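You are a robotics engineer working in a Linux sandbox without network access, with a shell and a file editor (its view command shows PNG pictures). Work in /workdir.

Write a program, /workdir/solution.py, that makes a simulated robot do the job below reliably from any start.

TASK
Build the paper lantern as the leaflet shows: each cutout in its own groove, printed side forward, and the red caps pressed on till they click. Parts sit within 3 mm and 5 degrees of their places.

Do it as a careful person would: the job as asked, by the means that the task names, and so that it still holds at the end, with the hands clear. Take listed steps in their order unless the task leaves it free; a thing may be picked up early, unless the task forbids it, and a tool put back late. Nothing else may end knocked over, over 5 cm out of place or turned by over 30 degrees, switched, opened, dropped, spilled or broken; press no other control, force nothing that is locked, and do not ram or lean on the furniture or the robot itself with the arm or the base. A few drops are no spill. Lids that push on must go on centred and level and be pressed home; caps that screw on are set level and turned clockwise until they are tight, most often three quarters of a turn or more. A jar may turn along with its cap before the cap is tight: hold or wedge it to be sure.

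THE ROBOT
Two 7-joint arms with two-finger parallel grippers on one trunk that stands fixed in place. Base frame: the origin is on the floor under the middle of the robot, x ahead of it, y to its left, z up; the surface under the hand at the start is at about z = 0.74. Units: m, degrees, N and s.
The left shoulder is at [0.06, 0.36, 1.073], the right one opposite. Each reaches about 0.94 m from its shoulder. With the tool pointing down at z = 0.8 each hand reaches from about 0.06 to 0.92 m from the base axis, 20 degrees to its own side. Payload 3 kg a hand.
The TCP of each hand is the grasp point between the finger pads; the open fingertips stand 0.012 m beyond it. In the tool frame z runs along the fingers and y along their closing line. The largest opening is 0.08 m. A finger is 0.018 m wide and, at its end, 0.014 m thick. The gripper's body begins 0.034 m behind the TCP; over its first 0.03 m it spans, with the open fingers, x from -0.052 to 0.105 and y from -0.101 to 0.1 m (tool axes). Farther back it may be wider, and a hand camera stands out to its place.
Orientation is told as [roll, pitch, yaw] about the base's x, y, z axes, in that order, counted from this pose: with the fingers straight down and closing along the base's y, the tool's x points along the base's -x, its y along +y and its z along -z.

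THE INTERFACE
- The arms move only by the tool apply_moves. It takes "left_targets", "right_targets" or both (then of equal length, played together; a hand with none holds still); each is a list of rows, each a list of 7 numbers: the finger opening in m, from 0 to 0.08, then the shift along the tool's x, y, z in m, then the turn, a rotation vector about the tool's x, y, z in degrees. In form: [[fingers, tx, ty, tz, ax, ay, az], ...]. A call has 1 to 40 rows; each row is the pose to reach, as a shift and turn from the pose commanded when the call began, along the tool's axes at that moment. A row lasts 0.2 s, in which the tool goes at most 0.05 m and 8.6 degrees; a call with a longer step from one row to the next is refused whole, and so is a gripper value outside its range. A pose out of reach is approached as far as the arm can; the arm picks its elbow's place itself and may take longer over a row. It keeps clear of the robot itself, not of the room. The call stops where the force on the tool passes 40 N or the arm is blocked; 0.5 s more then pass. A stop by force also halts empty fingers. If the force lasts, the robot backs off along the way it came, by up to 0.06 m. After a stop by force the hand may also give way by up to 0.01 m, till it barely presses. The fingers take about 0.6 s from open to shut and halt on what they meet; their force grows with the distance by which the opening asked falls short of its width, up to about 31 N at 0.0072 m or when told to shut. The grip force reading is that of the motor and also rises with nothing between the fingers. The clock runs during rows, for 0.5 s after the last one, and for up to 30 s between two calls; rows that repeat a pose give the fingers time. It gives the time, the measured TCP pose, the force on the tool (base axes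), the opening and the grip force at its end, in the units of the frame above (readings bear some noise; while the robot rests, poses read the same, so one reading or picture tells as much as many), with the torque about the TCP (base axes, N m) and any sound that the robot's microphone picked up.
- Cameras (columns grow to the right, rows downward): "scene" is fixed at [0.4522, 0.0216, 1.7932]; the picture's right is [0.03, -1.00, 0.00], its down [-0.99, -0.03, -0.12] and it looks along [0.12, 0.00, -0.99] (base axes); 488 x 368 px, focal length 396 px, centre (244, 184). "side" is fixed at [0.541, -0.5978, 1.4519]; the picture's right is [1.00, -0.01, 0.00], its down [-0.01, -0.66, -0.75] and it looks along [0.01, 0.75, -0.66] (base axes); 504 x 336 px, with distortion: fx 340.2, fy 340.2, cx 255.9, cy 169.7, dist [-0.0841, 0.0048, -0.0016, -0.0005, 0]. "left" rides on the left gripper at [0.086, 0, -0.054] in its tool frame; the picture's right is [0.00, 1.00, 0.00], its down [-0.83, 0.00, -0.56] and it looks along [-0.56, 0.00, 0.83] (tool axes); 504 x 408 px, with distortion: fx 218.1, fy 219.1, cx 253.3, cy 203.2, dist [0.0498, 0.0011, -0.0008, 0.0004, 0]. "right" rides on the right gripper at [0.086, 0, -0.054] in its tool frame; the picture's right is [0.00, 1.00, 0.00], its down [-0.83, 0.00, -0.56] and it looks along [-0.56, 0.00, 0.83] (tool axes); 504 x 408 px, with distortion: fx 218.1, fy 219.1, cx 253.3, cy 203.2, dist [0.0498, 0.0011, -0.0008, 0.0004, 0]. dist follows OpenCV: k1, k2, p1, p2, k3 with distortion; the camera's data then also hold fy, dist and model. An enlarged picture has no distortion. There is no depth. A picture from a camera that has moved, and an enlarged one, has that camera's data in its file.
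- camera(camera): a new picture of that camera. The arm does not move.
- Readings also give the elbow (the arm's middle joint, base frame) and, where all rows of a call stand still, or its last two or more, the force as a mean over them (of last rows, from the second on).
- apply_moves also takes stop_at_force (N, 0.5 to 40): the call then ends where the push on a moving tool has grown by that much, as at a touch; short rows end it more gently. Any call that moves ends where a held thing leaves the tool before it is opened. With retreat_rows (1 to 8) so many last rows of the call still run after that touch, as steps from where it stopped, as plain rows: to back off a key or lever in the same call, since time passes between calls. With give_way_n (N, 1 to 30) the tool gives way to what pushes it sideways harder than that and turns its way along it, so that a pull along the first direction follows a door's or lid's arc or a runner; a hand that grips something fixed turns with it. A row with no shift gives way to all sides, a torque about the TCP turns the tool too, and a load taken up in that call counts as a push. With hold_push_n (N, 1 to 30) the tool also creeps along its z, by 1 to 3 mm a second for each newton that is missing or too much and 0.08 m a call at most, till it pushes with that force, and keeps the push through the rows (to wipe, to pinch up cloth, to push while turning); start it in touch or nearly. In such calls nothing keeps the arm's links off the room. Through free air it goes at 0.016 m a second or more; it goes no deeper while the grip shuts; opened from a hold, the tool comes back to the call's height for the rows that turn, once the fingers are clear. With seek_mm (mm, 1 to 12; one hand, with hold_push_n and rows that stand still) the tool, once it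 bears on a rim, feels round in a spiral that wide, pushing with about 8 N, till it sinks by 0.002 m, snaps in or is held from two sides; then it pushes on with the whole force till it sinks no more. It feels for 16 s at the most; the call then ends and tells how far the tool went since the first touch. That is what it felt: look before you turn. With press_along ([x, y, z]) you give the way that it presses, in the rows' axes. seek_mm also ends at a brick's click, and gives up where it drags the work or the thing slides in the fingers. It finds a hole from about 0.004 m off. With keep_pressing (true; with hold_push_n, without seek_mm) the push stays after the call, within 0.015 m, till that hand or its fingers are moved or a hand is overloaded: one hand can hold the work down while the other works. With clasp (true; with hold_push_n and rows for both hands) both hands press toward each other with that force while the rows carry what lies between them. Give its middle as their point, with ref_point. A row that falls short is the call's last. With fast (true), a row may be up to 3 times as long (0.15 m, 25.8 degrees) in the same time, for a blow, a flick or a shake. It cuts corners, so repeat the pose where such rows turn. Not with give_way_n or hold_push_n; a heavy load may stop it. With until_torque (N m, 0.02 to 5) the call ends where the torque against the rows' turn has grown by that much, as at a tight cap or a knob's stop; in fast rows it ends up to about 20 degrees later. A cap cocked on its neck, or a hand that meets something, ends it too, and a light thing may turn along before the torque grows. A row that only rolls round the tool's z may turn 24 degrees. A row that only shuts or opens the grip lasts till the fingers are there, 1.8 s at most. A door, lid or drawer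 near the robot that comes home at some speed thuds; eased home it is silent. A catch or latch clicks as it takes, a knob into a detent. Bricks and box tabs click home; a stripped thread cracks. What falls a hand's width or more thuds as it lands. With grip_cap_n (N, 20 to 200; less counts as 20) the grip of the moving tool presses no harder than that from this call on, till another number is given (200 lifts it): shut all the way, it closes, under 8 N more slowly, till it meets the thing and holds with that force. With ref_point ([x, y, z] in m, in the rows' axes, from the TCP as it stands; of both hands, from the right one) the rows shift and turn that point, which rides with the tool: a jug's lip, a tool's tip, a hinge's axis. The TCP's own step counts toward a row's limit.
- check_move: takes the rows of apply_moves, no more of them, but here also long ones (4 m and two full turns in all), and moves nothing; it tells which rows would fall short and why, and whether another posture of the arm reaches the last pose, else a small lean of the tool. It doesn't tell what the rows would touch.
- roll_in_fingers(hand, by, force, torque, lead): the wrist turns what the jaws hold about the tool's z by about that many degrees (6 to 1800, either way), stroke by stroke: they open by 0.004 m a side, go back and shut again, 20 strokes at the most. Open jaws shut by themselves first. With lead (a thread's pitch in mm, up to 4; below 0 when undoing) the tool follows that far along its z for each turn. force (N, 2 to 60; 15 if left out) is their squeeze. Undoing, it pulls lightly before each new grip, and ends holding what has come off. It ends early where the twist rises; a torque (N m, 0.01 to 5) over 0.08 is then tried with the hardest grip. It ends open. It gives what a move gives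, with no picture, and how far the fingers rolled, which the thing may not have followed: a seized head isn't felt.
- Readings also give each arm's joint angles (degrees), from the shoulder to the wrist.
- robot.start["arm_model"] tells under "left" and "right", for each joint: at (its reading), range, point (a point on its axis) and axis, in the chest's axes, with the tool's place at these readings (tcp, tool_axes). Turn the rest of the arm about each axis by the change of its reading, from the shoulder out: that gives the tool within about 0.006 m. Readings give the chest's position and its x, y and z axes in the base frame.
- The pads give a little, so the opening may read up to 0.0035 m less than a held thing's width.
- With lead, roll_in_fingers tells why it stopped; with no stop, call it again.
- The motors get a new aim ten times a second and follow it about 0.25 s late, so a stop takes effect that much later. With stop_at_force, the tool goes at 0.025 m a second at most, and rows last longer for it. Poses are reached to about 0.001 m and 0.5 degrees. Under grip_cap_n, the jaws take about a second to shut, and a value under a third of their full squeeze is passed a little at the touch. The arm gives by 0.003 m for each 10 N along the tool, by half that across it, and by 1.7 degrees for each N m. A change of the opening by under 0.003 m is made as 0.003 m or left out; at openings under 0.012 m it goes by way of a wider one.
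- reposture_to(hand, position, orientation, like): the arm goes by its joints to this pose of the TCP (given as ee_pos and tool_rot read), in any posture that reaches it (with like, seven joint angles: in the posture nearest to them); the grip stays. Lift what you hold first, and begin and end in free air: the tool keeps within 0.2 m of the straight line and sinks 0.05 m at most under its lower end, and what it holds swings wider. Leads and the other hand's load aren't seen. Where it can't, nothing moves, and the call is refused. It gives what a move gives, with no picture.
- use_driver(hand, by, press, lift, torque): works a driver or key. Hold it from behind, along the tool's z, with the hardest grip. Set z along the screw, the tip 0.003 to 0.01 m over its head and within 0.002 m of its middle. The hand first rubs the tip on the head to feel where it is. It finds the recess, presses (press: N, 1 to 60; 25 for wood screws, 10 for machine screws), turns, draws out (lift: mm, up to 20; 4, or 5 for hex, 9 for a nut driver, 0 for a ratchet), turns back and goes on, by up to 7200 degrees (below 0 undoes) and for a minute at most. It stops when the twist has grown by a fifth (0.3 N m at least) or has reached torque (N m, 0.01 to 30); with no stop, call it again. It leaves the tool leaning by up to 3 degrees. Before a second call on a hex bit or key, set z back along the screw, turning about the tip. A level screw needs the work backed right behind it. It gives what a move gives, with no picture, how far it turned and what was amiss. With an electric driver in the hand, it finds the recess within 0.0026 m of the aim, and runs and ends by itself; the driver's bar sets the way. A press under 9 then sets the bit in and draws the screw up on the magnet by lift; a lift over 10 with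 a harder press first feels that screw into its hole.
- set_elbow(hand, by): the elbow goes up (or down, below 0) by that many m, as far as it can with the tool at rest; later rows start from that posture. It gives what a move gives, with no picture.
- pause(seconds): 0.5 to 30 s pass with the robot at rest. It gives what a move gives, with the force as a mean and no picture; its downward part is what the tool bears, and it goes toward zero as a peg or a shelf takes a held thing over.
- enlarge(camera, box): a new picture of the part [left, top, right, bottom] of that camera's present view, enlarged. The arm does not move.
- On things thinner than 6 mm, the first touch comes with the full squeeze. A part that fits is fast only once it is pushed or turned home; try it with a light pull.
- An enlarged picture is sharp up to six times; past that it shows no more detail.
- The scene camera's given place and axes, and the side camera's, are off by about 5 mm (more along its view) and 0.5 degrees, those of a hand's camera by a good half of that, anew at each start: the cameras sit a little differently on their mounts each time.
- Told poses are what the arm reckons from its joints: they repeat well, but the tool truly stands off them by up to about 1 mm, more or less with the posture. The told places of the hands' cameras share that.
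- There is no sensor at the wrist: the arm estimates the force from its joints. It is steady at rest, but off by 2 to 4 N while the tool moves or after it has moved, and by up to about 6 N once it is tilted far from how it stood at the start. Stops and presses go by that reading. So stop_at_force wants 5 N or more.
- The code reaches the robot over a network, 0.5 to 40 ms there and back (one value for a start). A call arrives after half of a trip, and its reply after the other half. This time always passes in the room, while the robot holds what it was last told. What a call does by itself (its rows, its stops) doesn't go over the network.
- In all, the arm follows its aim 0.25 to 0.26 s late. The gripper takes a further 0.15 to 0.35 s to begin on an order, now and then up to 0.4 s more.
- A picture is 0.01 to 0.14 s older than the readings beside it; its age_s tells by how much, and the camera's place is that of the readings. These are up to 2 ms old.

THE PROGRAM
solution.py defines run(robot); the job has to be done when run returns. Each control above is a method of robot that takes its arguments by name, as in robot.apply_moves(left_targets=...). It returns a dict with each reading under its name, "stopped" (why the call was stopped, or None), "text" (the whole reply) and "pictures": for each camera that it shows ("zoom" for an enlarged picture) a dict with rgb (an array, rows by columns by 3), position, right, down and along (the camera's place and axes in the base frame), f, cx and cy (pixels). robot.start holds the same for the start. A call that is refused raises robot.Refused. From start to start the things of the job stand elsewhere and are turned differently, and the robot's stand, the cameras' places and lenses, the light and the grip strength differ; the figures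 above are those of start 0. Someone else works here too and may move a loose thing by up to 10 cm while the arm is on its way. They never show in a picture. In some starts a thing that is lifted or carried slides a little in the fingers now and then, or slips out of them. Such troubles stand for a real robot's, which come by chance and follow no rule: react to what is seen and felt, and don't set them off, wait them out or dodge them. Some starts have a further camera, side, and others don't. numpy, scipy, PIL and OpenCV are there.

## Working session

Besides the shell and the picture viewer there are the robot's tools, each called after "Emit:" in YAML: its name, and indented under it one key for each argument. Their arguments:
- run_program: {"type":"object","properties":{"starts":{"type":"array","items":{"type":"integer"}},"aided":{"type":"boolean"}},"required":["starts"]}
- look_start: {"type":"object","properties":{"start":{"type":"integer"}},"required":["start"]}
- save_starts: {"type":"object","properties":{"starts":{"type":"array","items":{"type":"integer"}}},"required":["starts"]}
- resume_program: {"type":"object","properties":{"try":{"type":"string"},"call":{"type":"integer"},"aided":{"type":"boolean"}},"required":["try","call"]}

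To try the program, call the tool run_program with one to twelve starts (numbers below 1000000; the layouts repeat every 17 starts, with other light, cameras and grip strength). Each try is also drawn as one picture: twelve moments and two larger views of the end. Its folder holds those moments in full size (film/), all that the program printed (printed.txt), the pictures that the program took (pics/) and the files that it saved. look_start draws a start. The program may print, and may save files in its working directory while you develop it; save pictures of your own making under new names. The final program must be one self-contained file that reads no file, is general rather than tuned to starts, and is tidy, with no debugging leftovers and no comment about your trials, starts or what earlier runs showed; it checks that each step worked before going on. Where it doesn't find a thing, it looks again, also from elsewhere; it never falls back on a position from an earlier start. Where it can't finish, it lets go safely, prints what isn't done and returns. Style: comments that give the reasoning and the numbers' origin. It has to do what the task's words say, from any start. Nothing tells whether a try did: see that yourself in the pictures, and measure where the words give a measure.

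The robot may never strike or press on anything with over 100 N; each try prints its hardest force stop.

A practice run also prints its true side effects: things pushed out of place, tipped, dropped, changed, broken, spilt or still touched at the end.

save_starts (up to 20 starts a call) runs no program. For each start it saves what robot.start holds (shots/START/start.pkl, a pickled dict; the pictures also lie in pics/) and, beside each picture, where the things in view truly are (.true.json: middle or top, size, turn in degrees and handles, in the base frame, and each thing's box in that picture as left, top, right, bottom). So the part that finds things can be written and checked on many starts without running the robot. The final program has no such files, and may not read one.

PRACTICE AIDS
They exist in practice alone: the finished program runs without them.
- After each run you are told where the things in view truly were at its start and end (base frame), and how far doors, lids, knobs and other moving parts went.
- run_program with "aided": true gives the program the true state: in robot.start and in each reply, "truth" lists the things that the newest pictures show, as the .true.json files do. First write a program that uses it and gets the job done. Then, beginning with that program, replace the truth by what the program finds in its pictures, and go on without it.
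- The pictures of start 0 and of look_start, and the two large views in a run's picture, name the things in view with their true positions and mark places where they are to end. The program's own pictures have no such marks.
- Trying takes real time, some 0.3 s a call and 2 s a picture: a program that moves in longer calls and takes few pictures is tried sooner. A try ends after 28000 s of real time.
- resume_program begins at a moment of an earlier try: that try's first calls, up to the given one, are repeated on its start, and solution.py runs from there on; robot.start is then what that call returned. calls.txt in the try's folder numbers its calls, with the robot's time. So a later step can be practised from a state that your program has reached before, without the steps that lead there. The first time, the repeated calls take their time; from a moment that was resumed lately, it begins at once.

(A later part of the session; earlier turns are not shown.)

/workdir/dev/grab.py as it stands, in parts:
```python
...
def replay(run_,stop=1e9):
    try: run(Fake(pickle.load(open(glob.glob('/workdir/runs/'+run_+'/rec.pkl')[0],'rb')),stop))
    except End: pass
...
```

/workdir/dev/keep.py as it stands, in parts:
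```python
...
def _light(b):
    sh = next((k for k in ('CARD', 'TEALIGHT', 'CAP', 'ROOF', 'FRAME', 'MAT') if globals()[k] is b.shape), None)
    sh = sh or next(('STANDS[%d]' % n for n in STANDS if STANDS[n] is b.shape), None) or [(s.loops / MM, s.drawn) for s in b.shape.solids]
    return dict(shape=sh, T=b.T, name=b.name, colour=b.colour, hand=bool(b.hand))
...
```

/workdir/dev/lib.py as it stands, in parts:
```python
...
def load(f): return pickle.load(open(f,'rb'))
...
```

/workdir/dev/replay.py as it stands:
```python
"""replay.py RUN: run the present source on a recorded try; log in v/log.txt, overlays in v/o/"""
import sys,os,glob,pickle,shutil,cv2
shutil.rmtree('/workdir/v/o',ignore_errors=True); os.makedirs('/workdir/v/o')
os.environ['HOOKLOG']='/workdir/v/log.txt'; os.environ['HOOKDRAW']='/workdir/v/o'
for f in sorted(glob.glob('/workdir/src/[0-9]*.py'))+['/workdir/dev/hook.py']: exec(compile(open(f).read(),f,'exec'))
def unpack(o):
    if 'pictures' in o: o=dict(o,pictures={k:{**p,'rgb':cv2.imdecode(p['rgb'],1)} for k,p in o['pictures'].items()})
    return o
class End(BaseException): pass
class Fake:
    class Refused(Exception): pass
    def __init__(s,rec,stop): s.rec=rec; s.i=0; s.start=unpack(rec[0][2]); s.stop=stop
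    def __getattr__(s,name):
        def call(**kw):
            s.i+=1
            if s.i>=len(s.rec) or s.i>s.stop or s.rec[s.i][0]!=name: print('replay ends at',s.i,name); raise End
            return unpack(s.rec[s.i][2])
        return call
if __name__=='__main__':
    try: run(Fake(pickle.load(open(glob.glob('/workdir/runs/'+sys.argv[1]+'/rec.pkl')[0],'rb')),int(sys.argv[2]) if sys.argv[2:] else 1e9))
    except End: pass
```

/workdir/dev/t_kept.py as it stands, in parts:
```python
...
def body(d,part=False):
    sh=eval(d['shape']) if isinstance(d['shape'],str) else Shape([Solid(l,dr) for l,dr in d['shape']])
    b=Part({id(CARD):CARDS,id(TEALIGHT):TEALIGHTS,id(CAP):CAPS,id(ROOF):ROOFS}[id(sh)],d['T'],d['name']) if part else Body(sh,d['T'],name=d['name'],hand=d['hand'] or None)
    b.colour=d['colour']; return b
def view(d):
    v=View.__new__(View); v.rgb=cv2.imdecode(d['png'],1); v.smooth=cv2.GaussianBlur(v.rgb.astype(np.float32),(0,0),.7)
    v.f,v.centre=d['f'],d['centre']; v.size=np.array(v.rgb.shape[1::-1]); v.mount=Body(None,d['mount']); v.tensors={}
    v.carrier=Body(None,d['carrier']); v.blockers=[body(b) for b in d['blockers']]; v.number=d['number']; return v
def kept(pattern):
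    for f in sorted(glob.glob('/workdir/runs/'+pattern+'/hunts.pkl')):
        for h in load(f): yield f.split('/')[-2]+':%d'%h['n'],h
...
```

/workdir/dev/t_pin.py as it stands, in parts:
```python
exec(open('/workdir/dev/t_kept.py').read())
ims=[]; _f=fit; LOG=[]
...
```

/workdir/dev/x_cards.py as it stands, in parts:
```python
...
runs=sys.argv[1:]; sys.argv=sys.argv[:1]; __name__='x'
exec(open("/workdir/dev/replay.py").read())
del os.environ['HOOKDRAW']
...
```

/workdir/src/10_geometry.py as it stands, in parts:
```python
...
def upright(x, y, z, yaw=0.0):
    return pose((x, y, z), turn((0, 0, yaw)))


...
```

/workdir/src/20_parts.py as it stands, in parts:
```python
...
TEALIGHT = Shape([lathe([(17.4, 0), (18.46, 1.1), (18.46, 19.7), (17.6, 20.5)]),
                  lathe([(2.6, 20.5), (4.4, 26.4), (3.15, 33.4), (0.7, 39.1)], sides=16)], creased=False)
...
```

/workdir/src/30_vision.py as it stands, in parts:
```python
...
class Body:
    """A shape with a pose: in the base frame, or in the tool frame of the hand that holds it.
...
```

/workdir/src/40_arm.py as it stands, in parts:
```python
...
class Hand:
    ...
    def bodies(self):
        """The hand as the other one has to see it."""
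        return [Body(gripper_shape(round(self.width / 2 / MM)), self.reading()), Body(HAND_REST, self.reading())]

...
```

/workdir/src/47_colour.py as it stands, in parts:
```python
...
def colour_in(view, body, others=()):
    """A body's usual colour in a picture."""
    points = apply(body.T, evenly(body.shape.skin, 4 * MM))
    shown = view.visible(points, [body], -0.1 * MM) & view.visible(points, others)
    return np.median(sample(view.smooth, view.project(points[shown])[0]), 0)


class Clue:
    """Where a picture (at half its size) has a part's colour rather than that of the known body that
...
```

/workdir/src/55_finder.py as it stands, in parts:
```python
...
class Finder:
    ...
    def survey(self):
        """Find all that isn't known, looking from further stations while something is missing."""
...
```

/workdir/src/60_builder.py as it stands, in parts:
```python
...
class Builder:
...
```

View /workdir/runs/034_start112/film.png

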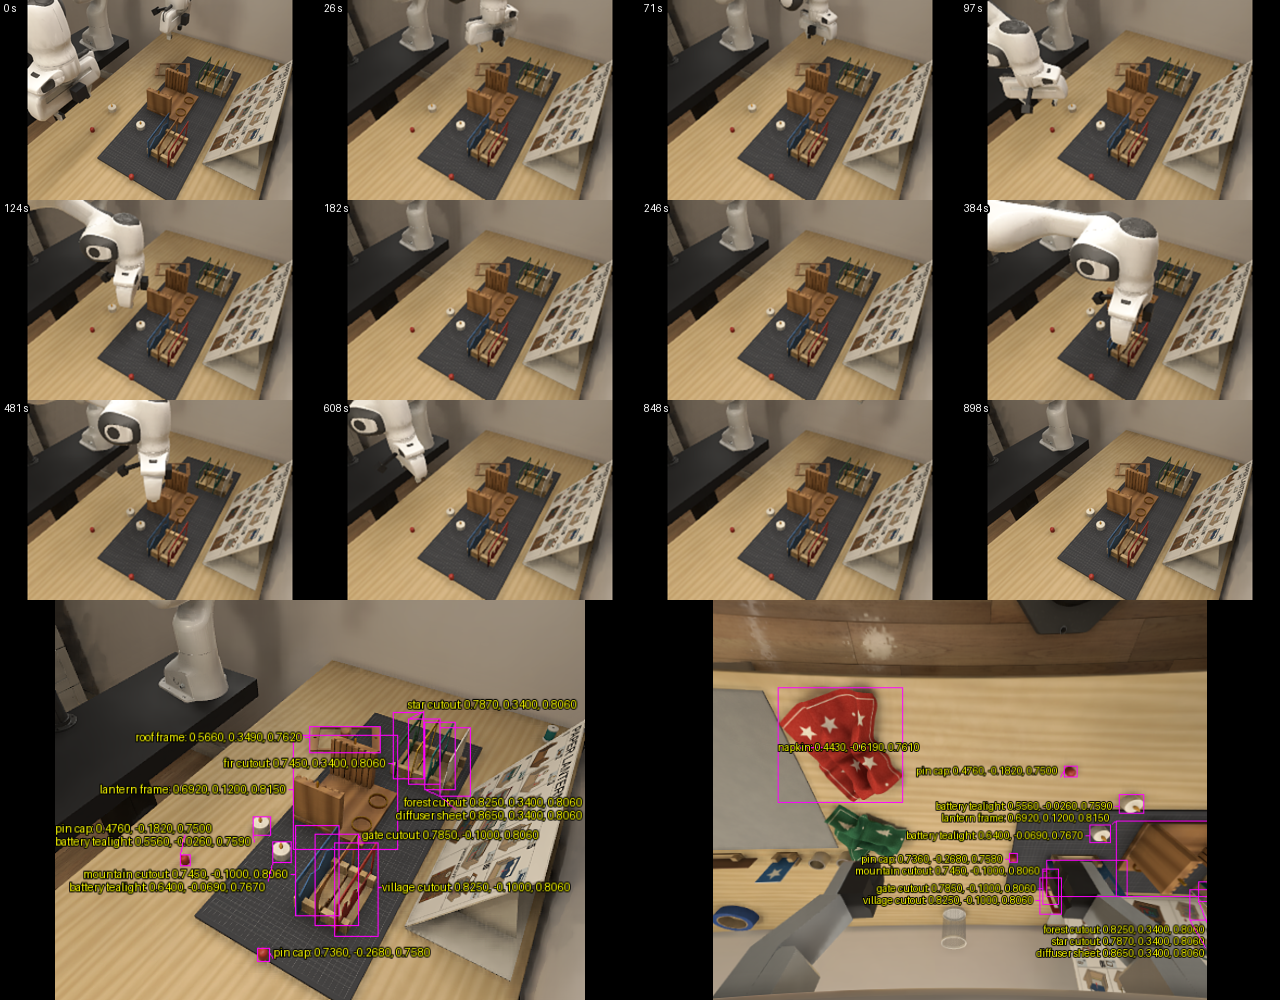

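```bash
cd /workdir; sed -n 92,116p runs/034_start112/log.txt | cut -c1-220; ls runs/034_start112 runs/034_start112/pics | head -20; cat dev/keep.py dev/t_kept.py
```

```text
 67 123.8 plan tealight left grasp [0.0 0.0 21.6] lean 8 width 36.9 odd False tool tilt 8 cpu 3.8
 67 123.8 take 
 68 128.8     apply r 2 [80.0 0.2 -0.2 -43.1]  -> [625.2 -75.4 973.8] F [0.0 -0.1 -2.5] w 80.1 g 0 
 69 131.4     repos r 1 [0.0 0.0 0.0 0.0] {'hand': 'right', 'position': [0.35019999999999996, -0.41, 1.103], 'orientation': [0.0, 0.0, 0.0], 'like': [0.0, -50.0, 0.0, 155.0, 0.0, 75.0, 0.0]} -> [350.2 -410.1 1102.8] F [0
 70 136.1     apply l 20 [50.9 -118.7 -433.9 169.5]  -> [469.1 -24.0 933.2] F [0.4 0.7 0.5] w 51.0 g 0 
 71 137.2     apply l 3 [50.9 -5.8 21.6 7.9]  -> [475.8 -45.6 925.8] F [0.1 1.8 0.4] w 51.0 g 0 
 72 137.2   fit [72] tealight 0.97/92 moved [-0.6 -0.3 -0.5][0.0 0.0 -0.0] at [472.0 -48.3 739.5] 0.0 tilt 0.1
 73 143.3     apply l 6 [50.9 17.1 -0.4 123.5] {'stop_at_force': 8.0} -> [476.2 -45.7 802.1] F [0.7 1.1 2.7] w 51.0 g 0 
 74 143.3   fit [74] tealight 1.00/120 moved [0.0 0.1 0.3][-0.3 0.7 -0.0] at [472.5 -48.2 739.8] 0.0 tilt 0.8
 74 143.3   fit [72, 74] tealight 0.99/211 moved [0.0 0.0 -0.0][0.1 -0.3 -0.0] at [472.5 -48.2 739.8] 0.0 tilt 0.5
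 74 143.3 close_on 
 75 144.2     apply l 1 [50.9 1.3 -0.2 15.5]  -> [475.0 -45.9 786.2] F [-0.4 0.4 0.4] w 51.0 g 0 
 76 146.1     apply l 3 [50.9 0.0 0.1 24.9] {'stop_at_force': 8.0} -> [471.9 -47.1 761.1] F [0.0 0.5 2.3] w 51.0 g 0 
 77 147.7     apply l 1 [0.0 0.0 0.0 0.0]  -> [471.9 -47.1 761.1] F [0.1 0.5 2.3] w 35.2 g 43 
 78 149.6     apply l 7 [0.0 -25.5 0.1 -170.2]  -> [472.1 -48.1 933.1] F [-1.2 0.2 -1.3] w 35.2 g 42 
 78 149.6 set_in left  
 79 151.2     apply l 12 [0.0 301.1 30.9 -45.4]  -> [600.4 9.9 933.4] F [-2.1 0.7 -0.1] w 0.0 g 33 heard: thud | stopped in row 5 (left hand): the held thing left the tool
 79 151.2 TROUBLE the tealight slipped out of the fingers
 79 151.2 find_again tealight 
 80 152.2     apply l 2 [0.0 -6.2 -0.4 -46.4]  -> [600.3 10.6 980.5] F [-0.6 0.7 -0.9] w 0.0 g 32 
 81 156.0     apply l 16 [0.0 -16.5 -92.8 -87.3]  -> [520.1 56.5 1069.6] F [1.4 -0.2 0.2] w 0.0 g 33 
 83 157.6     apply l 5 [0.0 -6.1 31.5 -0.2]  -> [541.2 80.2 1069.6] F [-0.2 -0.7 -0.3] w 0.0 g 33 
 85 159.9     repos l 1 [0.0 0.0 0.0 0.0] {'hand': 'left', 'position': [0.35019999999999996, 0.41, 1.103], 'orientation': [0.0, 0.0, 0.0], 'like': [0.0, -50.0, 0.0, 155.0, 0.0, 75.0, 0.0]} -> [350.0 410.5 1103.4] F [1.4 
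 86 162.8     apply r 12 [80.0 -218.6 331.0 33.5]  -> [567.9 -79.0 1068.3] F [0.5 0.3 1.0] w 80.1 g 0 
 87 162.8   hunt [82, 84, 87] tealight [752 -63 818]99 [735 -87 760]115 [760 -49 797]123 cpu 5.5
runs/034_start112:
calls.txt
film
film.png
hunts.pkl
log.txt
pics
printed.txt
rec.pkl
solution.py

runs/034_start112/pics:
000_left.json
000_left.png
000_right.json
000_right.png
000_scene.json
000_scene.png
000_side.json
000_side.png
# ---- development only: keep the arguments of every hunt, with the true pose, for offline work ----
def _light(b):
    sh = next((k for k in ('CARD', 'TEALIGHT', 'CAP', 'ROOF', 'FRAME', 'MAT') if globals()[k] is b.shape), None)
    sh = sh or next(('STANDS[%d]' % n for n in STANDS if STANDS[n] is b.shape), None) or [(s.loops / MM, s.drawn) for s in b.shape.solids]
    return dict(shape=sh, T=b.T, name=b.name, colour=b.colour, hand=bool(b.hand))
_KEPT = []
_hunt2 = hunt
def hunt(views, part, bodies, *a):
    truth = [t for t in _ST.get('alltruth', []) if part.name in t['name']]
    _KEPT.append(dict(n=_ST['n'], part=_light(part), bodies=[_light(b) for b in bodies], args=a, truth=truth, views=[
        dict(png=cv2.imencode('.png', np.ascontiguousarray(v.rgb))[1], f=v.f, centre=v.centre, carrier=v.carrier.T, mount=v.mount.T,
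             blockers=[_light(b) for b in v.blockers], number=v.number) for v in views]))
    _pk.dump(_KEPT, open(_os.environ.get('HUNTS', 'hunts.pkl'), 'wb'))
    return _hunt2(views, part, bodies, *a)
exec(open('/workdir/dev/lib.py').read())
import time
def body(d,part=False):
    sh=eval(d['shape']) if isinstance(d['shape'],str) else Shape([Solid(l,dr) for l,dr in d['shape']])
    b=Part({id(CARD):CARDS,id(TEALIGHT):TEALIGHTS,id(CAP):CAPS,id(ROOF):ROOFS}[id(sh)],d['T'],d['name']) if part else Body(sh,d['T'],name=d['name'],hand=d['hand'] or None)
    b.colour=d['colour']; return b
def view(d):
    v=View.__new__(View); v.rgb=cv2.imdecode(d['png'],1); v.smooth=cv2.GaussianBlur(v.rgb.astype(np.float32),(0,0),.7)
    v.f,v.centre=d['f'],d['centre']; v.size=np.array(v.rgb.shape[1::-1]); v.mount=Body(None,d['mount']); v.tensors={}
    v.carrier=Body(None,d['carrier']); v.blockers=[body(b) for b in d['blockers']]; v.number=d['number']; return v
def kept(pattern):
    for f in sorted(glob.glob('/workdir/runs/'+pattern+'/hunts.pkl')):
        for h in load(f): yield f.split('/')[-2]+':%d'%h['n'],h
def wire(v,T,part,im,sc=1,col=(255,0,255)):
    pts=part.shape.outline(apply(inverse(T),v.camera[:3,3]),3/v.f)[0]
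    for p in v.project(apply(T,pts))[0]: cv2.circle(im,tuple(int(c) for c in ((p+.5)*sc-.5)*16),10,col,-1,cv2.LINE_AA,4)
def show(views,part,T,label=''):
    out=[]
    for v in views:
        im=np.ascontiguousarray(v.rgb).copy(); wire(v,T,part,im); cv2.putText(im,label,(4,16),0,.5,(255,255,0),1); out.append(im)
    return out
```

```bash
cd /workdir; cat dev/lib.py | head -40; cat > dev/t_112.py <<'EOF'
exec(open('/workdir/dev/t_kept.py').read())
H=[h for n,h in kept('034_start112')]
h=H[0]; part=body(h['part'],True); views=[view(v) for v in h['views']]; bodies=[body(b) for b in h['bodies']]
print(part.colour,h['args'][:2],[(b.name,b.colour) for b in bodies if b.colour is not None][:4])
T=upright(0.556,-0.026,0.74); rows=[]
for v in views:
    c=Clue(v,part.colour,bodies,(h['args'][0],h['args'][1]+0.02))
    l=np.clip(c.likeness*200+60,0,255).astype(np.uint8); l=cv2.resize(l,tuple(v.size),interpolation=cv2.INTER_NEAREST)
    print(colour_in(v,Body(TEALIGHT,T)),np.median(v.smooth[c.depth.repeat(2,0).repeat(2,1)[:v.size[1],:v.size[0]]<2],0))
    rows.append(np.vstack([v.rgb,np.dstack([l]*3)]))
cv2.imwrite('v/a.png',np.hstack(rows)[...,::-1])
EOF
python dev/t_112.py
```

```text
import glob,pickle,sys,os
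for f in sorted(glob.glob('/workdir/src/[0-9]*.py')): exec(compile(open(f).read(),f,'exec'))
from PIL import Image
np.set_printoptions(precision=2,suppress=True,linewidth=160)
def load(f): return pickle.load(open(f,'rb'))
def overlay(view,outlines,scale=2,label=''):
    im=cv2.resize(np.ascontiguousarray(view.rgb),None,fx=scale,fy=scale,interpolation=cv2.INTER_CUBIC)
    for o in outlines:
        if o.view is not view: continue
        px=o.in_picture()[0]
        if hasattr(o,'found'): r,n=o.residuals()[:2]; ok=(np.abs(r)<2.5*n)&(o.quality>.15)
        else: ok=np.ones(len(px),bool)
        for p,k in zip(px,ok): cv2.circle(im,tuple(int(v) for v in ((p+.5)*scale-.5)*16),16,(0,255,0) if k else (255,0,255),-1,cv2.LINE_AA,4)
    cv2.putText(im,label,(4,14),0,.5,(255,255,0),1)
    return im
def sheet(ims,cols,out):
    h=max(i.shape[0] for i in ims);w=max(i.shape[1] for i in ims)
    W=np.zeros((h*((len(ims)+cols-1)//cols),w*cols,3),np.uint8)
    for k,i in enumerate(ims): W[k//cols*h:k//cols*h+i.shape[0],k%cols*w:k%cols*w+i.shape[1]]=i
    Image.fromarray(W).save(out)
def p6(T): return np.r_[T[:3,3]*1000,rotvec(T)]
def fit_dims(make,d,keys,outlines,bodies,sig=0.5):
    """one GN step on dims, given measured outlines"""
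    from scipy.optimize import least_squares
    os_=[o for o in outlines if o.body in bodies]
    sh=os_[0].body.shape
    ts=[np.sum((o.points-o.body.shape.a[o.edge])*o.tangents,1)/np.linalg.norm(o.body.shape.b[o.edge]-o.body.shape.a[o.edge],axis=1) for o in os_]
    def res(x):
        dd=dict(d); dd.update(zip(keys,x)); s=make(dd); R=[]
        for o,t in zip(os_,ts):
            keep=o.points; o.points=s.a[o.edge]+t[:,None]*(s.b[o.edge]-s.a[o.edge])
            r,n=o.residuals()[:2]; o.points=keep
            R.append(r/n*np.sqrt(o.quality*o.share))
        return np.r_[np.concatenate(R),(x-x0)/sig]
    x0=np.array([d[k] for k in keys],float)
    r=least_squares(res,x0,loss='cauchy',f_scale=1.5,max_nfev=4,diff_step=None)
    d.update(zip(keys,r.x))
    for b in bodies: b.shape=make(d)
def joint(make,d,keys,O,bodies,free,reach,sig=2.,iters=3):
    """joint GN on dims and poses; bodies: list using make(d) (or dict body->make)"""
[149.17 121.32  89.62] (array([0.6 , 0.01, 0.8 ]), 0.17) [('', (170, 162, 150)), ('frame', array([102.03,  70.11,  44.38], dtype=float32)), ('stand', array([87.91, 69.17, 47.28], dtype=float32)), ('stand', array([96.65, 73.09, 45.52], dtype=float32))]
[173.11 145.38 112.92] [169.16 135.5   91.98]
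[179.89 149.52 117.  ] [166.   128.41  86.36]
[164.99 145.08 112.26] [119.85  86.    68.38]
```

View /workdir/v/a.png

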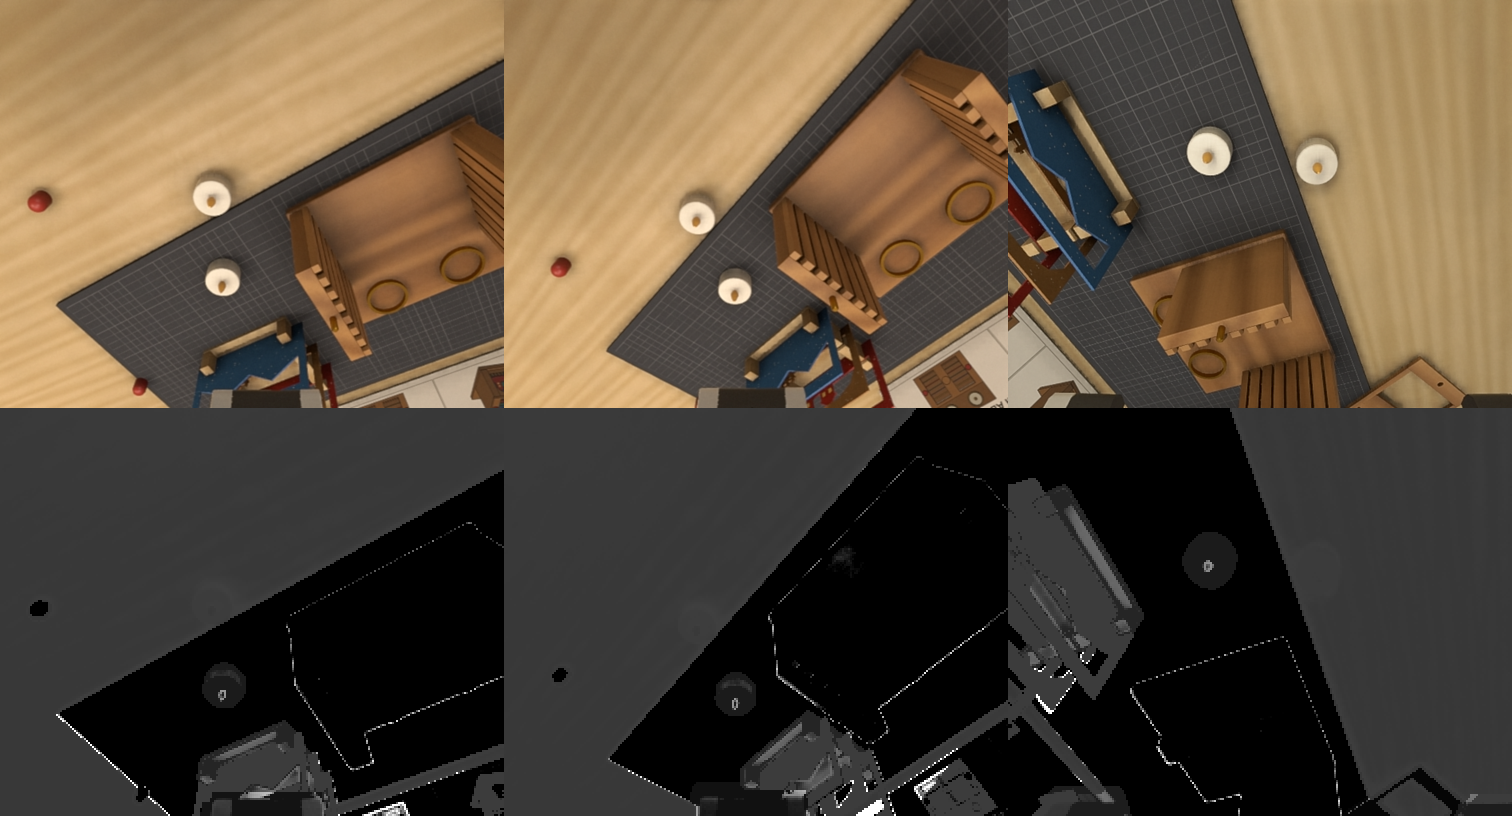

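```bash
cd /workdir; grep -n "TROUBLE\|hunt\|find_again\|plan " runs/034_start117/log.txt | cut -c1-200 | tail -22; awk '/TROUBLE the cap slipped/{c++} c==1' runs/034_start117/log.txt | grep " fit " | awk '{split($0,a,"cap "); split(a[2],b,"/"); if (b[1]>0.8) print}' | cut -c1-170 | head -8; tail -3 runs/034_start117/log.txt | cut -c1-200; grep -c . runs/034_start117/log.txt
```

```text
343:204 346.9   hunt [200, 202, 204] village [777 -98 805]2 [769 -104 732]160 [841 -87 727]87 cpu 5.1
347:210 360.9   hunt [206, 208, 210] village [777 -97 806]1 [824 -149 735]109 [731 -164 879]84 cpu 5.6
350:210 360.9 plan village right grasp [15.0 2.1 101.0] lean 1 width 2.06 odd False tool tilt 1 cpu 0.2
382:231 393.6 plan fir left grasp [-15.0 0.0 101.0] lean 0 width 2.06 odd False tool tilt 0 cpu 0.0
415:253 424.9 plan gate right grasp [15.0 -0.0 101.0] lean 0 width 2.06 odd False tool tilt 0 cpu 0.1
448:275 455.4 plan roof left grasp [0.0 0.0 21.0] lean 0 width 26 odd False tool tilt 0 cpu 0.1
484:300 486.5 plan cap right grasp [0.0 0.0 14.5] lean 0 width 18 odd False tool tilt 0 cpu 3.0
518:323 521.7 plan cap left grasp [0.0 0.0 21.5] lean 0 width 18 odd False tool tilt 1 cpu 3.1
533:333 545.0 TROUBLE the cap slipped out of the fingers
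534:333 545.0 find_again cap 
540:341 557.0   hunt [336, 338, 341] cap [500 -0 748]64 [598 73 859]67 [591 67 873]73 cpu 5.7
548:351 577.7   hunt [343, 347, 351] cap [501 -2 750]87 [613 204 882]0 [516 -98 750]1 cpu 5.1
601:351 577.7 TROUBLE neither hand can get hold of the cap
602:351 577.7 find_again cap 
608:359 616.2   hunt [353, 356, 359] cap [500 -0 749]66 [594 69 867]56 [601 74 858]98 cpu 5.0
616:369 635.8   hunt [361, 365, 369] cap [501 -2 750]87 [613 204 882]0 [516 -98 750]1 cpu 4.8
669:369 635.8 TROUBLE neither hand can get hold of the cap
670:369 635.8 find_again cap 
676:377 674.4   hunt [371, 374, 377] cap [501 -2 750]44 [583 74 881]92 [591 82 870]55 cpu 4.9
684:387 693.8   hunt [379, 383, 387] cap [501 -2 750]90 [613 204 882]0 [516 -98 750]1 cpu 5.4
737:387 693.8 TROUBLE neither hand can get hold of the cap
738:387 693.8 TROUBLE the cap couldn't be built in
351 577.7   fit [343, 347, 351] cap 0.94/173 moved [-0.7 6.1 2.7][45.5 2.2 8.4] at [493.9 4.6 749.9] 50.1 tilt 90.3
351 577.7   fit [343, 347, 351] cap 0.81/124 moved [-0.0 -4.0 -0.8][-14.5 -6.2 8.9] at [496.5 -1.1 740.3] 93.3 tilt 31.7
351 577.7   fit [343, 347, 351] cap 0.81/124 moved [0.4 -4.4 -0.8][-17.0 -7.4 13.3] at [496.8 -0.7 740.0] 96.4 tilt 30.1
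351 577.7   fit [343, 347, 351] cap 0.94/173 moved [-0.7 -0.0 0.2][-0.1 4.9 -9.3] at [493.9 4.6 749.9] 50.0 tilt 90.3
351 577.7   fit [343, 347, 351] cap 0.92/172 moved [-0.7 -0.1 0.2][-1.0 5.0 -31.1] at [493.9 4.6 749.9] 50.2 tilt 90.3
351 577.7   fit [343, 347, 351] cap 0.94/173 moved [5.7 -0.0 2.3][8.9 -39.3 -23.5] at [493.9 4.6 749.9] 50.1 tilt 90.3
351 577.7   fit [343, 347, 351] cap 0.94/173 moved [-0.7 -6.2 2.8][-45.0 1.7 -9.6] at [493.9 4.6 749.9] 50.1 tilt 90.2
369 635.8   fit [361, 365, 369] cap 0.95/170 moved [-0.7 6.5 3.1][43.0 17.2 -29.1] at [493.9 4.7 750.2] 50.0 tilt 90.6
388 722.4     apply r 1 [27.0 0.0 0.0 -13.9]  -> [484.0 -53.1 974.1] F [0.1 -0.5 0.0] w 27.2 g 0 
389 724.6     repos r 1 [0.0 0.0 0.0 0.0] {'hand': 'right', 'position': [0.35, -0.4099, 1.103], 'orientation': [0.0, 0.0, 0.0], 'like': [0.0, -50.0, 0.0, 155.0, 0.0, 75.0, 0.0]} -> [349.7 -410.4 1102.
389 724.6 end cpu 179
741
```

```bash
cd /workdir; cat > dev/t_117.py <<'EOF'
exec(open('/workdir/dev/t_kept.py').read())
H=[h for n,h in kept('034_start117')]
h=H[-1]; part=body(h['part'],True); views=[view(v) for v in h['views']]
cv2.imwrite('v/a.png',np.hstack([v.rgb for v in views]+[view(H[-2]['views'][0]).rgb])[...,::-1])
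EOF
python dev/t_117.py
```

```text
(no output)
```

View /workdir/v/a.png

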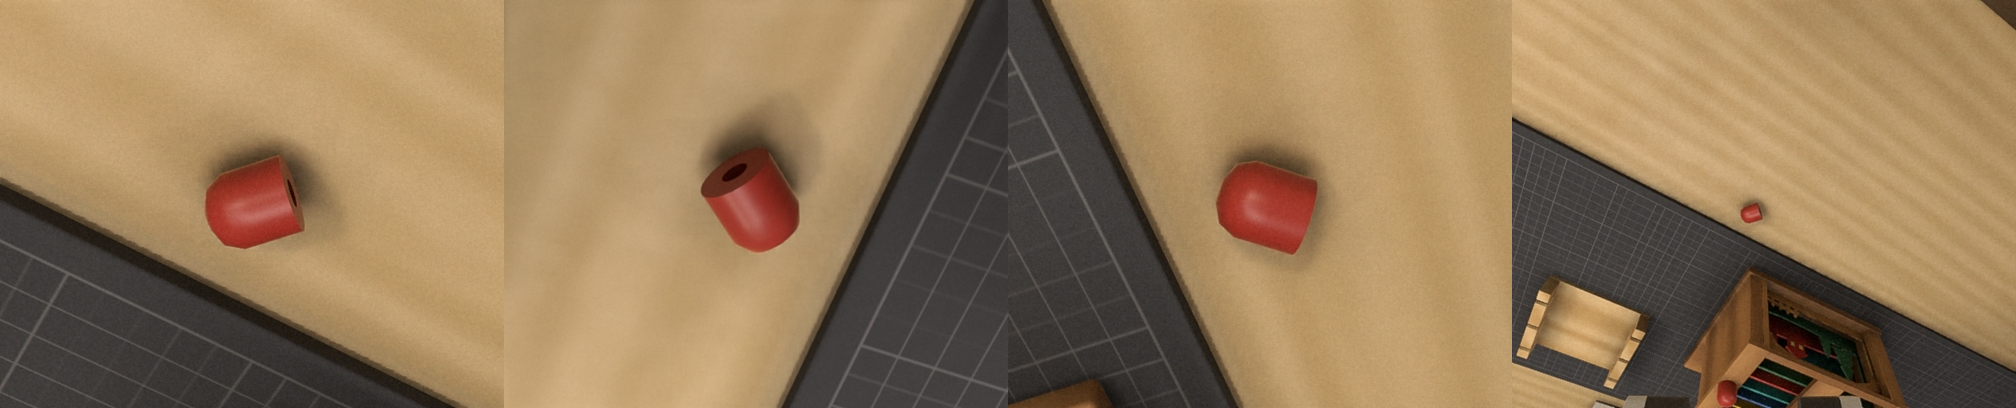

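```bash
cd /workdir; for r in 118 119; do echo == $r; grep -n "Finder\|calibrate" runs/034_start$r/log.txt | cut -c1-200; grep -B16 -A12 "TROUBLE the .* caught" runs/034_start$r/log.txt | cut -c1-175 | sed 's/{.stop_at_force.: 8.0}/S/; s/ at \[/ [/'; done
```

```text
== 118
27: 26  46.7 calibrate [-2.6 -3.0 2.7][-0.1 0.1 -0.2][-0.6 0.0 0.5] [-0.2 -0.4 0.1][-0.1 -0.0 -0.0][0.6 -0.0 -0.5] cpu 4.2
135 252.8     apply l 7 [0.0 0.3 2.3 -159.0]  -> [812.5 356.2 1011.8] F [1.4 -1.1 -0.8] w 1.3 g 36 
135 252.8 set_in left  
136 255.4     apply l 10 [0.0 -231.4 -219.2 -3.9]  -> [593.4 124.6 1012.3] F [-0.7 -1.0 0.8] w 1.3 g 37 
136 255.4       off seat [-0.7 -0.5 150.6][0.2 -0.1 -0.0]
138 255.4   fit [137, 138] frame 0.96/896 moved [0.1 -0.1 -0.6][0.2 0.0 -0.3] [550.7 105.3 746.8] -85.8 tilt 0.0
138 255.4   fit [138] corners 1.00/6 moved [0.2 -0.0 0.1][-0.0 0.0 0.0] [-16.1 -0.0 100.6] 180.0 tilt 0.2
139 258.2     apply l 4 [0.0 -1.1 0.2 40.0] S -> [594.2 123.6 973.0] F [0.0 -0.1 0.4] w 1.3 g 37 
139 258.2       off seat [0.1 0.5 111.6][0.1 0.1 -0.1]
141 258.2   fit [140, 141] frame 0.94/857 moved [0.1 -0.3 0.3][-0.0 0.0 -0.0] [550.4 105.2 747.1] -85.9 tilt 0.1
141 258.2   fit [141] corners 1.00/6 moved [-0.1 0.0 0.2][0.0 0.1 -0.0] [-15.9 0.0 100.5] -180.0 tilt 0.1
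142 259.5     apply l 2 [0.0 -0.1 -0.4 1.4]  -> [593.8 122.5 970.8] F [-0.6 -0.5 0.4] w 1.3 g 37 
142 259.5       off seat [1.0 0.2 109.5][0.1 0.1 -0.1]
143 260.9     apply l 19 [0.0 -0.1 -0.2 92.8] S -> [594.5 123.3 963.7] F [-1.2 0.1 0.5] w 1.3 g 37 stopped in row 4 (left hand): touch
143 260.9       off seat [1.0 1.4 102.5][0.3 -0.3 -0.1]
144 261.7     apply l 1 [0.0 -0.0 0.0 -8.4]  -> [593.9 123.3 973.1] F [-0.7 0.7 0.0] w 1.3 g 37 
144 261.7       off seat [0.6 0.0 111.8][-0.1 -0.1 -0.1]
144 261.7 TROUBLE the diffuser caught 86 mm short of its seat
144 261.7 set_in left  
145 262.6     apply l 2 [0.0 0.1 -0.1 -39.8]  -> [593.5 123.3 1012.7] F [0.3 -1.7 0.2] w 1.3 g 37 
145 262.6       off seat [0.5 -0.4 151.4][-0.1 -0.1 -0.1]
146 263.7     apply l 3 [0.0 0.6 -0.1 0.2]  -> [593.5 123.3 1012.6] F [0.5 -1.5 0.3] w 1.3 g 37 
146 263.7       off seat [0.4 -0.4 151.3][-0.1 0.0 -0.1]
148 263.7   fit [147, 148] frame 0.95/897 moved [-0.0 -0.1 -0.3][0.0 0.0 -0.0] [550.3 105.3 746.7] -85.9 tilt 0.1
148 263.7   fit [148] corners 0.67/6 moved [-0.7 0.0 -0.5][0.0 -0.3 -0.0] [-15.3 0.0 101.1] -180.0 tilt 0.5
148 263.7 show_card left
149 267.3     apply l 13 [0.0 -51.5 -178.6 -66.9]  -> [418.8 59.7 1078.9] F [0.8 -0.9 -0.3] w 1.3 g 36 
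150 271.2     apply r 17 [80.0 -68.6 209.8 -45.2]  -> [417.9 -200.0 1148.6] F [0.3 -1.8 0.9] w 80.0 g 0 
151 272.3     set_e r 1 [0.0 0.0 0.0 0.0] {'hand': 'right', 'by': 0.3} -> [418.2 -199.7 1148.6] F [0.5 -1.2 1.6] w 80.0 g 0 right hand out of reach, approached as far as the a
152 272.3   fit [152] diffuser 0.94/164 moved [0.3 -0.1 -0.0][-0.0 -0.1 0.0] [420.1 59.9 1080.6] 179.7 tilt 177.0
--
267 433.0   fit [267] finger 1.00/19 moved [-0.2 -0.0 0.1][0.0 -0.0 -0.0] [420.3 60.6 1080.5] 179.8 tilt 179.7
268 435.6     repos r 1 [0.0 0.0 0.0 0.0] {'hand': 'right', 'position': [0.35, -0.41, 1.103], 'orientation': [0.0, 0.0, 0.0], 'like': [0.0, -50.0, 0.0, 155.0, 0.0, 75.0, 0.0]}
269 438.8     apply l 13 [0.0 -99.6 58.2 66.7]  -> [519.6 117.9 1013.1] F [-0.4 -1.5 -0.5] w 1.3 g 38 
269 438.8       off seat [-0.8 0.6 151.4][-0.0 0.3 0.6]
271 438.8   fit [270, 271] frame 0.92/578 moved [-0.1 0.1 0.0][-0.0 -0.0 0.0] [550.4 105.8 747.0] -85.9 tilt 0.2
271 438.8   fit [271] corners 0.50/6 moved [0.7 -0.0 0.4][0.0 0.2 -0.0] [-15.9 -0.0 100.6] -180.0 tilt 0.1
272 441.7     apply l 4 [0.0 0.4 -0.3 40.8] S -> [518.8 118.2 972.5] F [-0.9 -0.5 0.6] w 1.3 g 37 
272 441.7       off seat [0.5 -0.2 111.1][0.2 -0.1 -0.5]
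274 441.7   fit [273, 274] frame 0.92/549 moved [-0.2 -0.2 0.0][-0.0 0.1 0.0] [550.2 106.0 747.0] -85.8 tilt 0.3
274 441.7   fit [274] corners 0.50/6 moved [0.7 -0.0 0.4][-0.0 0.2 0.0] [-15.9 -0.0 100.7] 180.0 tilt 0.1
275 442.9     apply l 2 [0.0 0.2 -0.2 1.0]  -> [518.7 118.2 971.3] F [-0.5 -0.5 0.5] w 1.3 g 37 
275 442.9       off seat [0.4 -0.1 109.8][0.2 -0.1 -0.5]
276 444.2     apply l 19 [0.0 0.5 -0.3 93.0] S -> [519.4 118.9 965.9] F [-1.0 0.4 0.3] w 1.3 g 37 stopped in row 4 (left hand): touch
276 444.2       off seat [-0.0 0.9 104.4][0.3 -0.2 -0.4]
277 444.9     apply l 1 [0.0 -0.0 0.0 -6.5]  -> [518.4 118.9 972.0] F [-1.2 -0.5 -0.8] w 1.3 g 37 
277 444.9       off seat [-0.1 -0.1 110.5][0.3 -0.2 -0.4]
277 444.9 TROUBLE the fir caught 88 mm short of its seat
277 444.9 set_in left  
278 445.9     apply l 2 [0.0 -0.1 0.1 -40.1]  -> [519.2 118.9 1012.8] F [-1.0 -2.6 -1.1] w 1.3 g 37 
278 445.9       off seat [-0.4 -0.1 151.3][-0.1 -0.1 -0.4]
279 447.0     apply l 3 [0.0 -0.1 -0.6 0.2]  -> [518.2 118.0 1012.3] F [-1.1 -2.1 -1.2] w 1.3 g 37 
279 447.0       off seat [0.8 -0.3 150.9][0.4 -0.3 -0.4]
281 447.0   fit [280, 281] frame 0.90/573 moved [-0.0 0.1 -0.1][0.0 -0.1 -0.1] [550.3 105.6 746.8] -85.9 tilt 0.2
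281 447.0   fit [281] corners 0.50/6 moved [-0.4 0.0 -0.2][-0.0 -0.1 0.0] [-14.9 0.0 101.3] 180.0 tilt 0.2
281 447.0 show_card left
282 450.5     apply l 13 [0.0 -52.6 -102.5 -67.7]  -> [418.8 59.3 1079.2] F [-0.5 -0.7 -1.3] w 1.3 g 37 
283 454.6     apply r 18 [80.0 -68.8 209.9 -45.2]  -> [418.5 -199.5 1148.0] F [-1.4 -1.2 -0.2] w 80.0 g 0 
284 455.7     set_e r 1 [0.0 0.0 0.0 0.0] {'hand': 'right', 'by': 0.3} -> [418.4 -199.5 1148.1] F [-0.2 0.5 -0.5] w 80.0 g 0 right hand out of reach, approached as far as the 
285 455.7   fit [285] fir 0.99/164 moved [-0.2 0.7 0.1][-0.1 0.2 -0.1] [420.7 60.3 1079.9] 179.7 tilt 176.6
== 119
27: 26  46.7 calibrate [-3.1 0.9 5.6][-0.0 0.0 -0.2][-0.3 0.2 0.1] [1.1 -0.4 6.1][-0.2 0.1 -0.0][0.3 -0.2 -0.1] cpu 4.3
167 263.4     apply l 7 [0.0 -0.6 -0.7 -158.6]  -> [774.7 353.9 1012.3] F [0.8 -0.9 0.5] w 1.3 g 35 
167 263.4 set_in left  
168 265.8     apply l 9 [0.0 -217.8 -162.2 1.3]  -> [614.4 134.8 1011.8] F [1.2 -0.9 -0.3] w 1.3 g 35 
168 265.8       off seat [0.6 1.0 149.8][-0.2 -0.1 0.2]
170 265.8   fit [169, 170] frame 0.93/705 moved [0.2 0.4 -0.3][0.1 0.1 0.1] [613.9 119.7 747.2] -90.0 tilt 0.1
170 265.8   fit [170] corners 1.00/6 moved [-0.1 -0.0 0.1][0.0 0.1 -0.0] [-15.2 -0.0 100.6] -180.0 tilt 0.2
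171 268.6     apply l 3 [0.0 0.4 -0.7 39.1] S -> [612.8 135.6 972.9] F [0.6 0.2 0.9] w 1.3 g 35 
171 268.6       off seat [-0.6 -0.7 111.1][-0.3 -0.1 0.2]
173 268.6   fit [172, 173] frame 0.90/618 moved [-0.0 -0.2 0.1][0.0 0.0 -0.0] [613.7 119.8 747.4] -90.0 tilt 0.2
173 268.6   fit [173] corners 1.00/6 moved [0.1 0.0 0.0][-0.0 0.0 0.0] [-15.4 0.0 100.7] 180.0 tilt 0.1
174 269.8     apply l 2 [0.0 0.2 0.3 1.0]  -> [614.0 136.0 972.1] F [0.3 0.2 1.2] w 1.3 g 34 
174 269.8       off seat [-0.5 0.7 110.2][-0.3 -0.2 0.3]
175 271.1     apply l 19 [0.0 0.4 0.1 93.1] S -> [613.8 135.8 965.5] F [1.1 1.7 1.9] w 1.3 g 35 stopped in row 4 (left hand): touch
175 271.1       off seat [-0.3 0.3 103.6][-0.4 -0.2 0.3]
176 271.9     apply l 1 [0.0 -0.0 -0.0 -7.3]  -> [613.7 136.1 973.4] F [0.5 1.2 0.4] w 1.3 g 35 
176 271.9       off seat [-0.6 0.2 111.5][-0.4 -0.2 0.3]
176 271.9 TROUBLE the forest caught 87 mm short of its seat
176 271.9 set_in left  
177 272.8     apply l 2 [0.0 -0.1 -0.2 -39.6]  -> [613.9 136.4 1013.3] F [0.8 -1.2 1.4] w 1.3 g 35 
177 272.8       off seat [-1.0 0.7 151.4][-0.3 -0.2 0.3]
178 273.9     apply l 3 [0.0 -0.6 -0.4 0.4]  -> [613.2 135.5 1012.0] F [0.7 -1.5 1.6] w 1.3 g 35 
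178 273.9       off seat [-0.1 -0.2 150.1][-0.4 -0.2 0.3]
180 273.9   fit [179, 180] frame 0.92/715 moved [0.1 0.1 -0.2][-0.0 -0.0 0.0] [613.8 119.7 747.2] -90.0 tilt 0.1
180 273.9   fit [180] corners 0.50/6 moved [0.5 -0.0 0.2][0.0 0.1 -0.0] [-15.8 -0.0 100.4] -180.0 tilt 0.2
180 273.9 show_card left
181 277.6     apply l 14 [0.0 -74.5 -194.8 -66.3]  -> [419.2 59.6 1080.2] F [1.5 -0.1 1.5] w 1.3 g 35 
182 281.7     apply r 18 [80.0 -69.9 209.9 -45.5]  -> [420.1 -199.3 1148.4] F [0.1 -1.0 -0.8] w 80.0 g 0 
183 282.8     set_e r 1 [0.0 0.0 0.0 0.0] {'hand': 'right', 'by': 0.3} -> [419.9 -199.1 1148.5] F [-0.7 0.4 -0.3] w 80.0 g 0 right hand out of reach, approached as far as the 
184 282.8   fit [184] forest 0.98/163 moved [-0.8 0.8 0.1][-0.0 0.1 -0.0] [417.8 60.2 1080.7] 179.8 tilt 178.5
```

```bash
cd /workdir; for d in runs/*/; do [ -f $d/hunts.pkl ] && n=$(grep -c "hunt .* tealight" $d/log.txt) && [ $n -gt 0 ] && echo -n "$(basename $d):$n "; done; echo; cat dev/t_pin.py; cat dev/cfg.py dev/slip.py
```

```text
025_start2:2 025_start3:2 025_start4:2 026_start12:8 026_start3:2 026_start4:8 026_start6:8 031_start12:2 031_start38:2 032_start38:2 033_start108:2 033_start38:2 034_start112:30 034_start117:2 034_start118:2 
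exec(open('/workdir/dev/t_kept.py').read())
ims=[]; _f=fit; LOG=[]
def fit(v,b,*a): r=_f(v,b,*a); LOG.append(b[0]); return r
for tag,h in kept(sys.argv[1]):
    part=body(h['part'],True); V=[view(v) for v in h['views']]; B=[body(b) for b in h['bodies']]
    if len(h['args'])==1:   # old record
        if len(h['args'][0])<3 or h['args'][0][0].shape!=(4,4) or len(h['args'][0])!=3: continue
        likely=h['args'][0]
    elif h['args'][1]>.1: continue
    else: likely=h['args'][2]
    if sys.argv[2:] and str(h['n']) not in sys.argv[2:]: continue
    twin=Body(part.shape,likely[0]); LOG.clear(); t=time.time()
    bench=Bench.__new__(Bench); bench.mat=next(b for b in B if b.name=='mat')
    ok=Finder(bench).pin_down(V,part,twin,B,likely[1:])
    tr=min(h['truth'],key=lambda t:np.linalg.norm(twin.middle-t['centre'])) if h['truth'] else None
    print(tag,part.name,ok,'err %.1f tilt %.0f/%s'%(np.linalg.norm(twin.middle-tr['centre'])*1000,angle_between(twin.T[:3,2],UP),tr['tilt']) if tr else '',['%.2f/%d t%.0f'%(b.support,b.seen,angle_between(b.T[:3,2],UP)) for b in sorted(LOG,key=lambda b:-b.seen*(b.support-.55))[:3]],'sunk %.1f'%(bench.sunk(twin)*1000),'%.0fs'%(time.time()-t),flush=True)
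    ims+=[cv2.resize(i,None,fx=.6,fy=.6,interpolation=cv2.INTER_AREA) for i in show(V[:3],part,twin.T,tag)]
sheet(ims,6,'/workdir/v/a.png')
SEED = 0
STEPS = ('roof',)
DROPS = ()
# ---- development only: let parts fall on their way, and see whether the program recovers ----
_SL = dict(due=None, rng=None)
_play3 = Hand.play
def _slip(self, poses, **o):
    if self.held and _SL['due'] is not None and not o and gap(self.T, poses[-1])[0] > 0.05:
        if _SL['due'] == 0:
            _SL['due'] = None
            i = int(_SL['rng'].integers(max(1, len(poses) // 4), len(poses) + 1) if _SL['first'] else _SL['rng'].integers(2, max(3, len(poses) * 0.8)))
            poses = (poses + poses[-1:] * 3)[:i + 3]; back = inverse(self.T)
            rows = [[0.0 if j < len(poses) - 3 else self.held_width + 0.012, *map(float, (back @ T)[:3, 3]), *map(float, rotvec(back @ T))] for j, T in enumerate(poses)]
            self.robot.apply_moves(**{self.side + '_targets': rows})
            self.reply = self.robot.apply_moves(**{self.side + '_targets': [[0.0] * 7]})
            self.T = self.reading(); self.reply['text'] += ' left the tool'
            _log('DROPPED', self.held.name, 'row', i)
            _ST['alltruth'] = self.robot.camera(camera='scene').get('truth', []); t = [t for t in _ST['alltruth'] if self.held.name in t['name']]
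            _log('   truth', [(t['name'], t['centre'], t['yaw'], t['tilt']) for t in t])
            self.check_load()
        _SL['due'] -= 1
    return _play3(self, poses, **o)
Hand.play = _slip
_install = Builder.install
def _inst(self, name, seats):
    if _SL['rng'] is None:
        s = self.bench.left.robot.start
        _SL['rng'] = np.random.default_rng(int(s['pictures']['left']['rgb'].sum()) + SEED)
    if name not in STEPS: return
    _SL['due'] = int(_SL['rng'].random() < 0.8) if name in DROPS else None; _SL['first'] = _SL['due'] == 0
    try:
        _install(self, name, seats); _log('INSTALLED', name)
    except Trouble as t:
        _log('GAVE UP', name)
        for h in self.bench.hands:
            if h.held: self.withdraw(h)
Builder.install = _inst
```

```bash
cd /workdir; cat > dev/x_tl.py <<'EOF'
"""replay surveys; keep the views in which loose parts' colours are read, and the scene"""
import sys
runs=sys.argv[1:]; __name__='x'
exec(open('/workdir/dev/replay.py').read().replace("shutil.rmtree('/workdir/v/o',ignore_errors=True); os.makedirs('/workdir/v/o')",""))
exec(open('/workdir/dev/keep.py').read())
del os.environ['HOOKDRAW']
_ci=colour_in; OUT=[]
def colour_in(v,b,o=()):
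    OUT.append(dict(part=_light(b),others=[_light(x) for x in o],view=dict(png=cv2.imencode('.png',np.ascontiguousarray(v.rgb))[1],f=v.f,centre=v.centre,carrier=v.carrier.T,mount=v.mount.T,blockers=[_light(b) for b in v.blockers],number=v.number)))
    return _ci(v,b,o)
for r in runs:
    OUT.clear(); rec=pickle.load(open(f'/workdir/runs/{r}/rec.pkl','rb'))
    try:
        B=Builder(Fake(rec,1e9)); B.finder.survey()
        pickle.dump(dict(colours=OUT,bodies=[_light(b) for b in B.bench.bodies()],start=rec[0][2]),open(f'/workdir/dev/data/tl_{r}.pkl','wb')); print(r,'ok',flush=True)
    except BaseException as e: print(r,'failed',repr(e),flush=True)
EOF
(python dev/x_tl.py 034_start112 034_start117 034_start118 033_start108 033_start38 032_start38 031_start12 031_start38 > /tmp/a.txt 2>&1 &
python dev/x_tl.py 025_start2 025_start3 025_start4 026_start12 026_start3 026_start4 026_start6 034_start121 > /tmp/b.txt 2>&1; wait); cat /tmp/a.txt /tmp/b.txt
```

```text
034_start112 ok
034_start117 ok
034_start118 ok
033_start108 ok
033_start38 ok
032_start38 ok
031_start12 ok
031_start38 ok
025_start2 ok
025_start3 ok
025_start4 ok
026_start12 ok
026_start3 ok
026_start4 ok
026_start6 ok
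034_start121 ok
```

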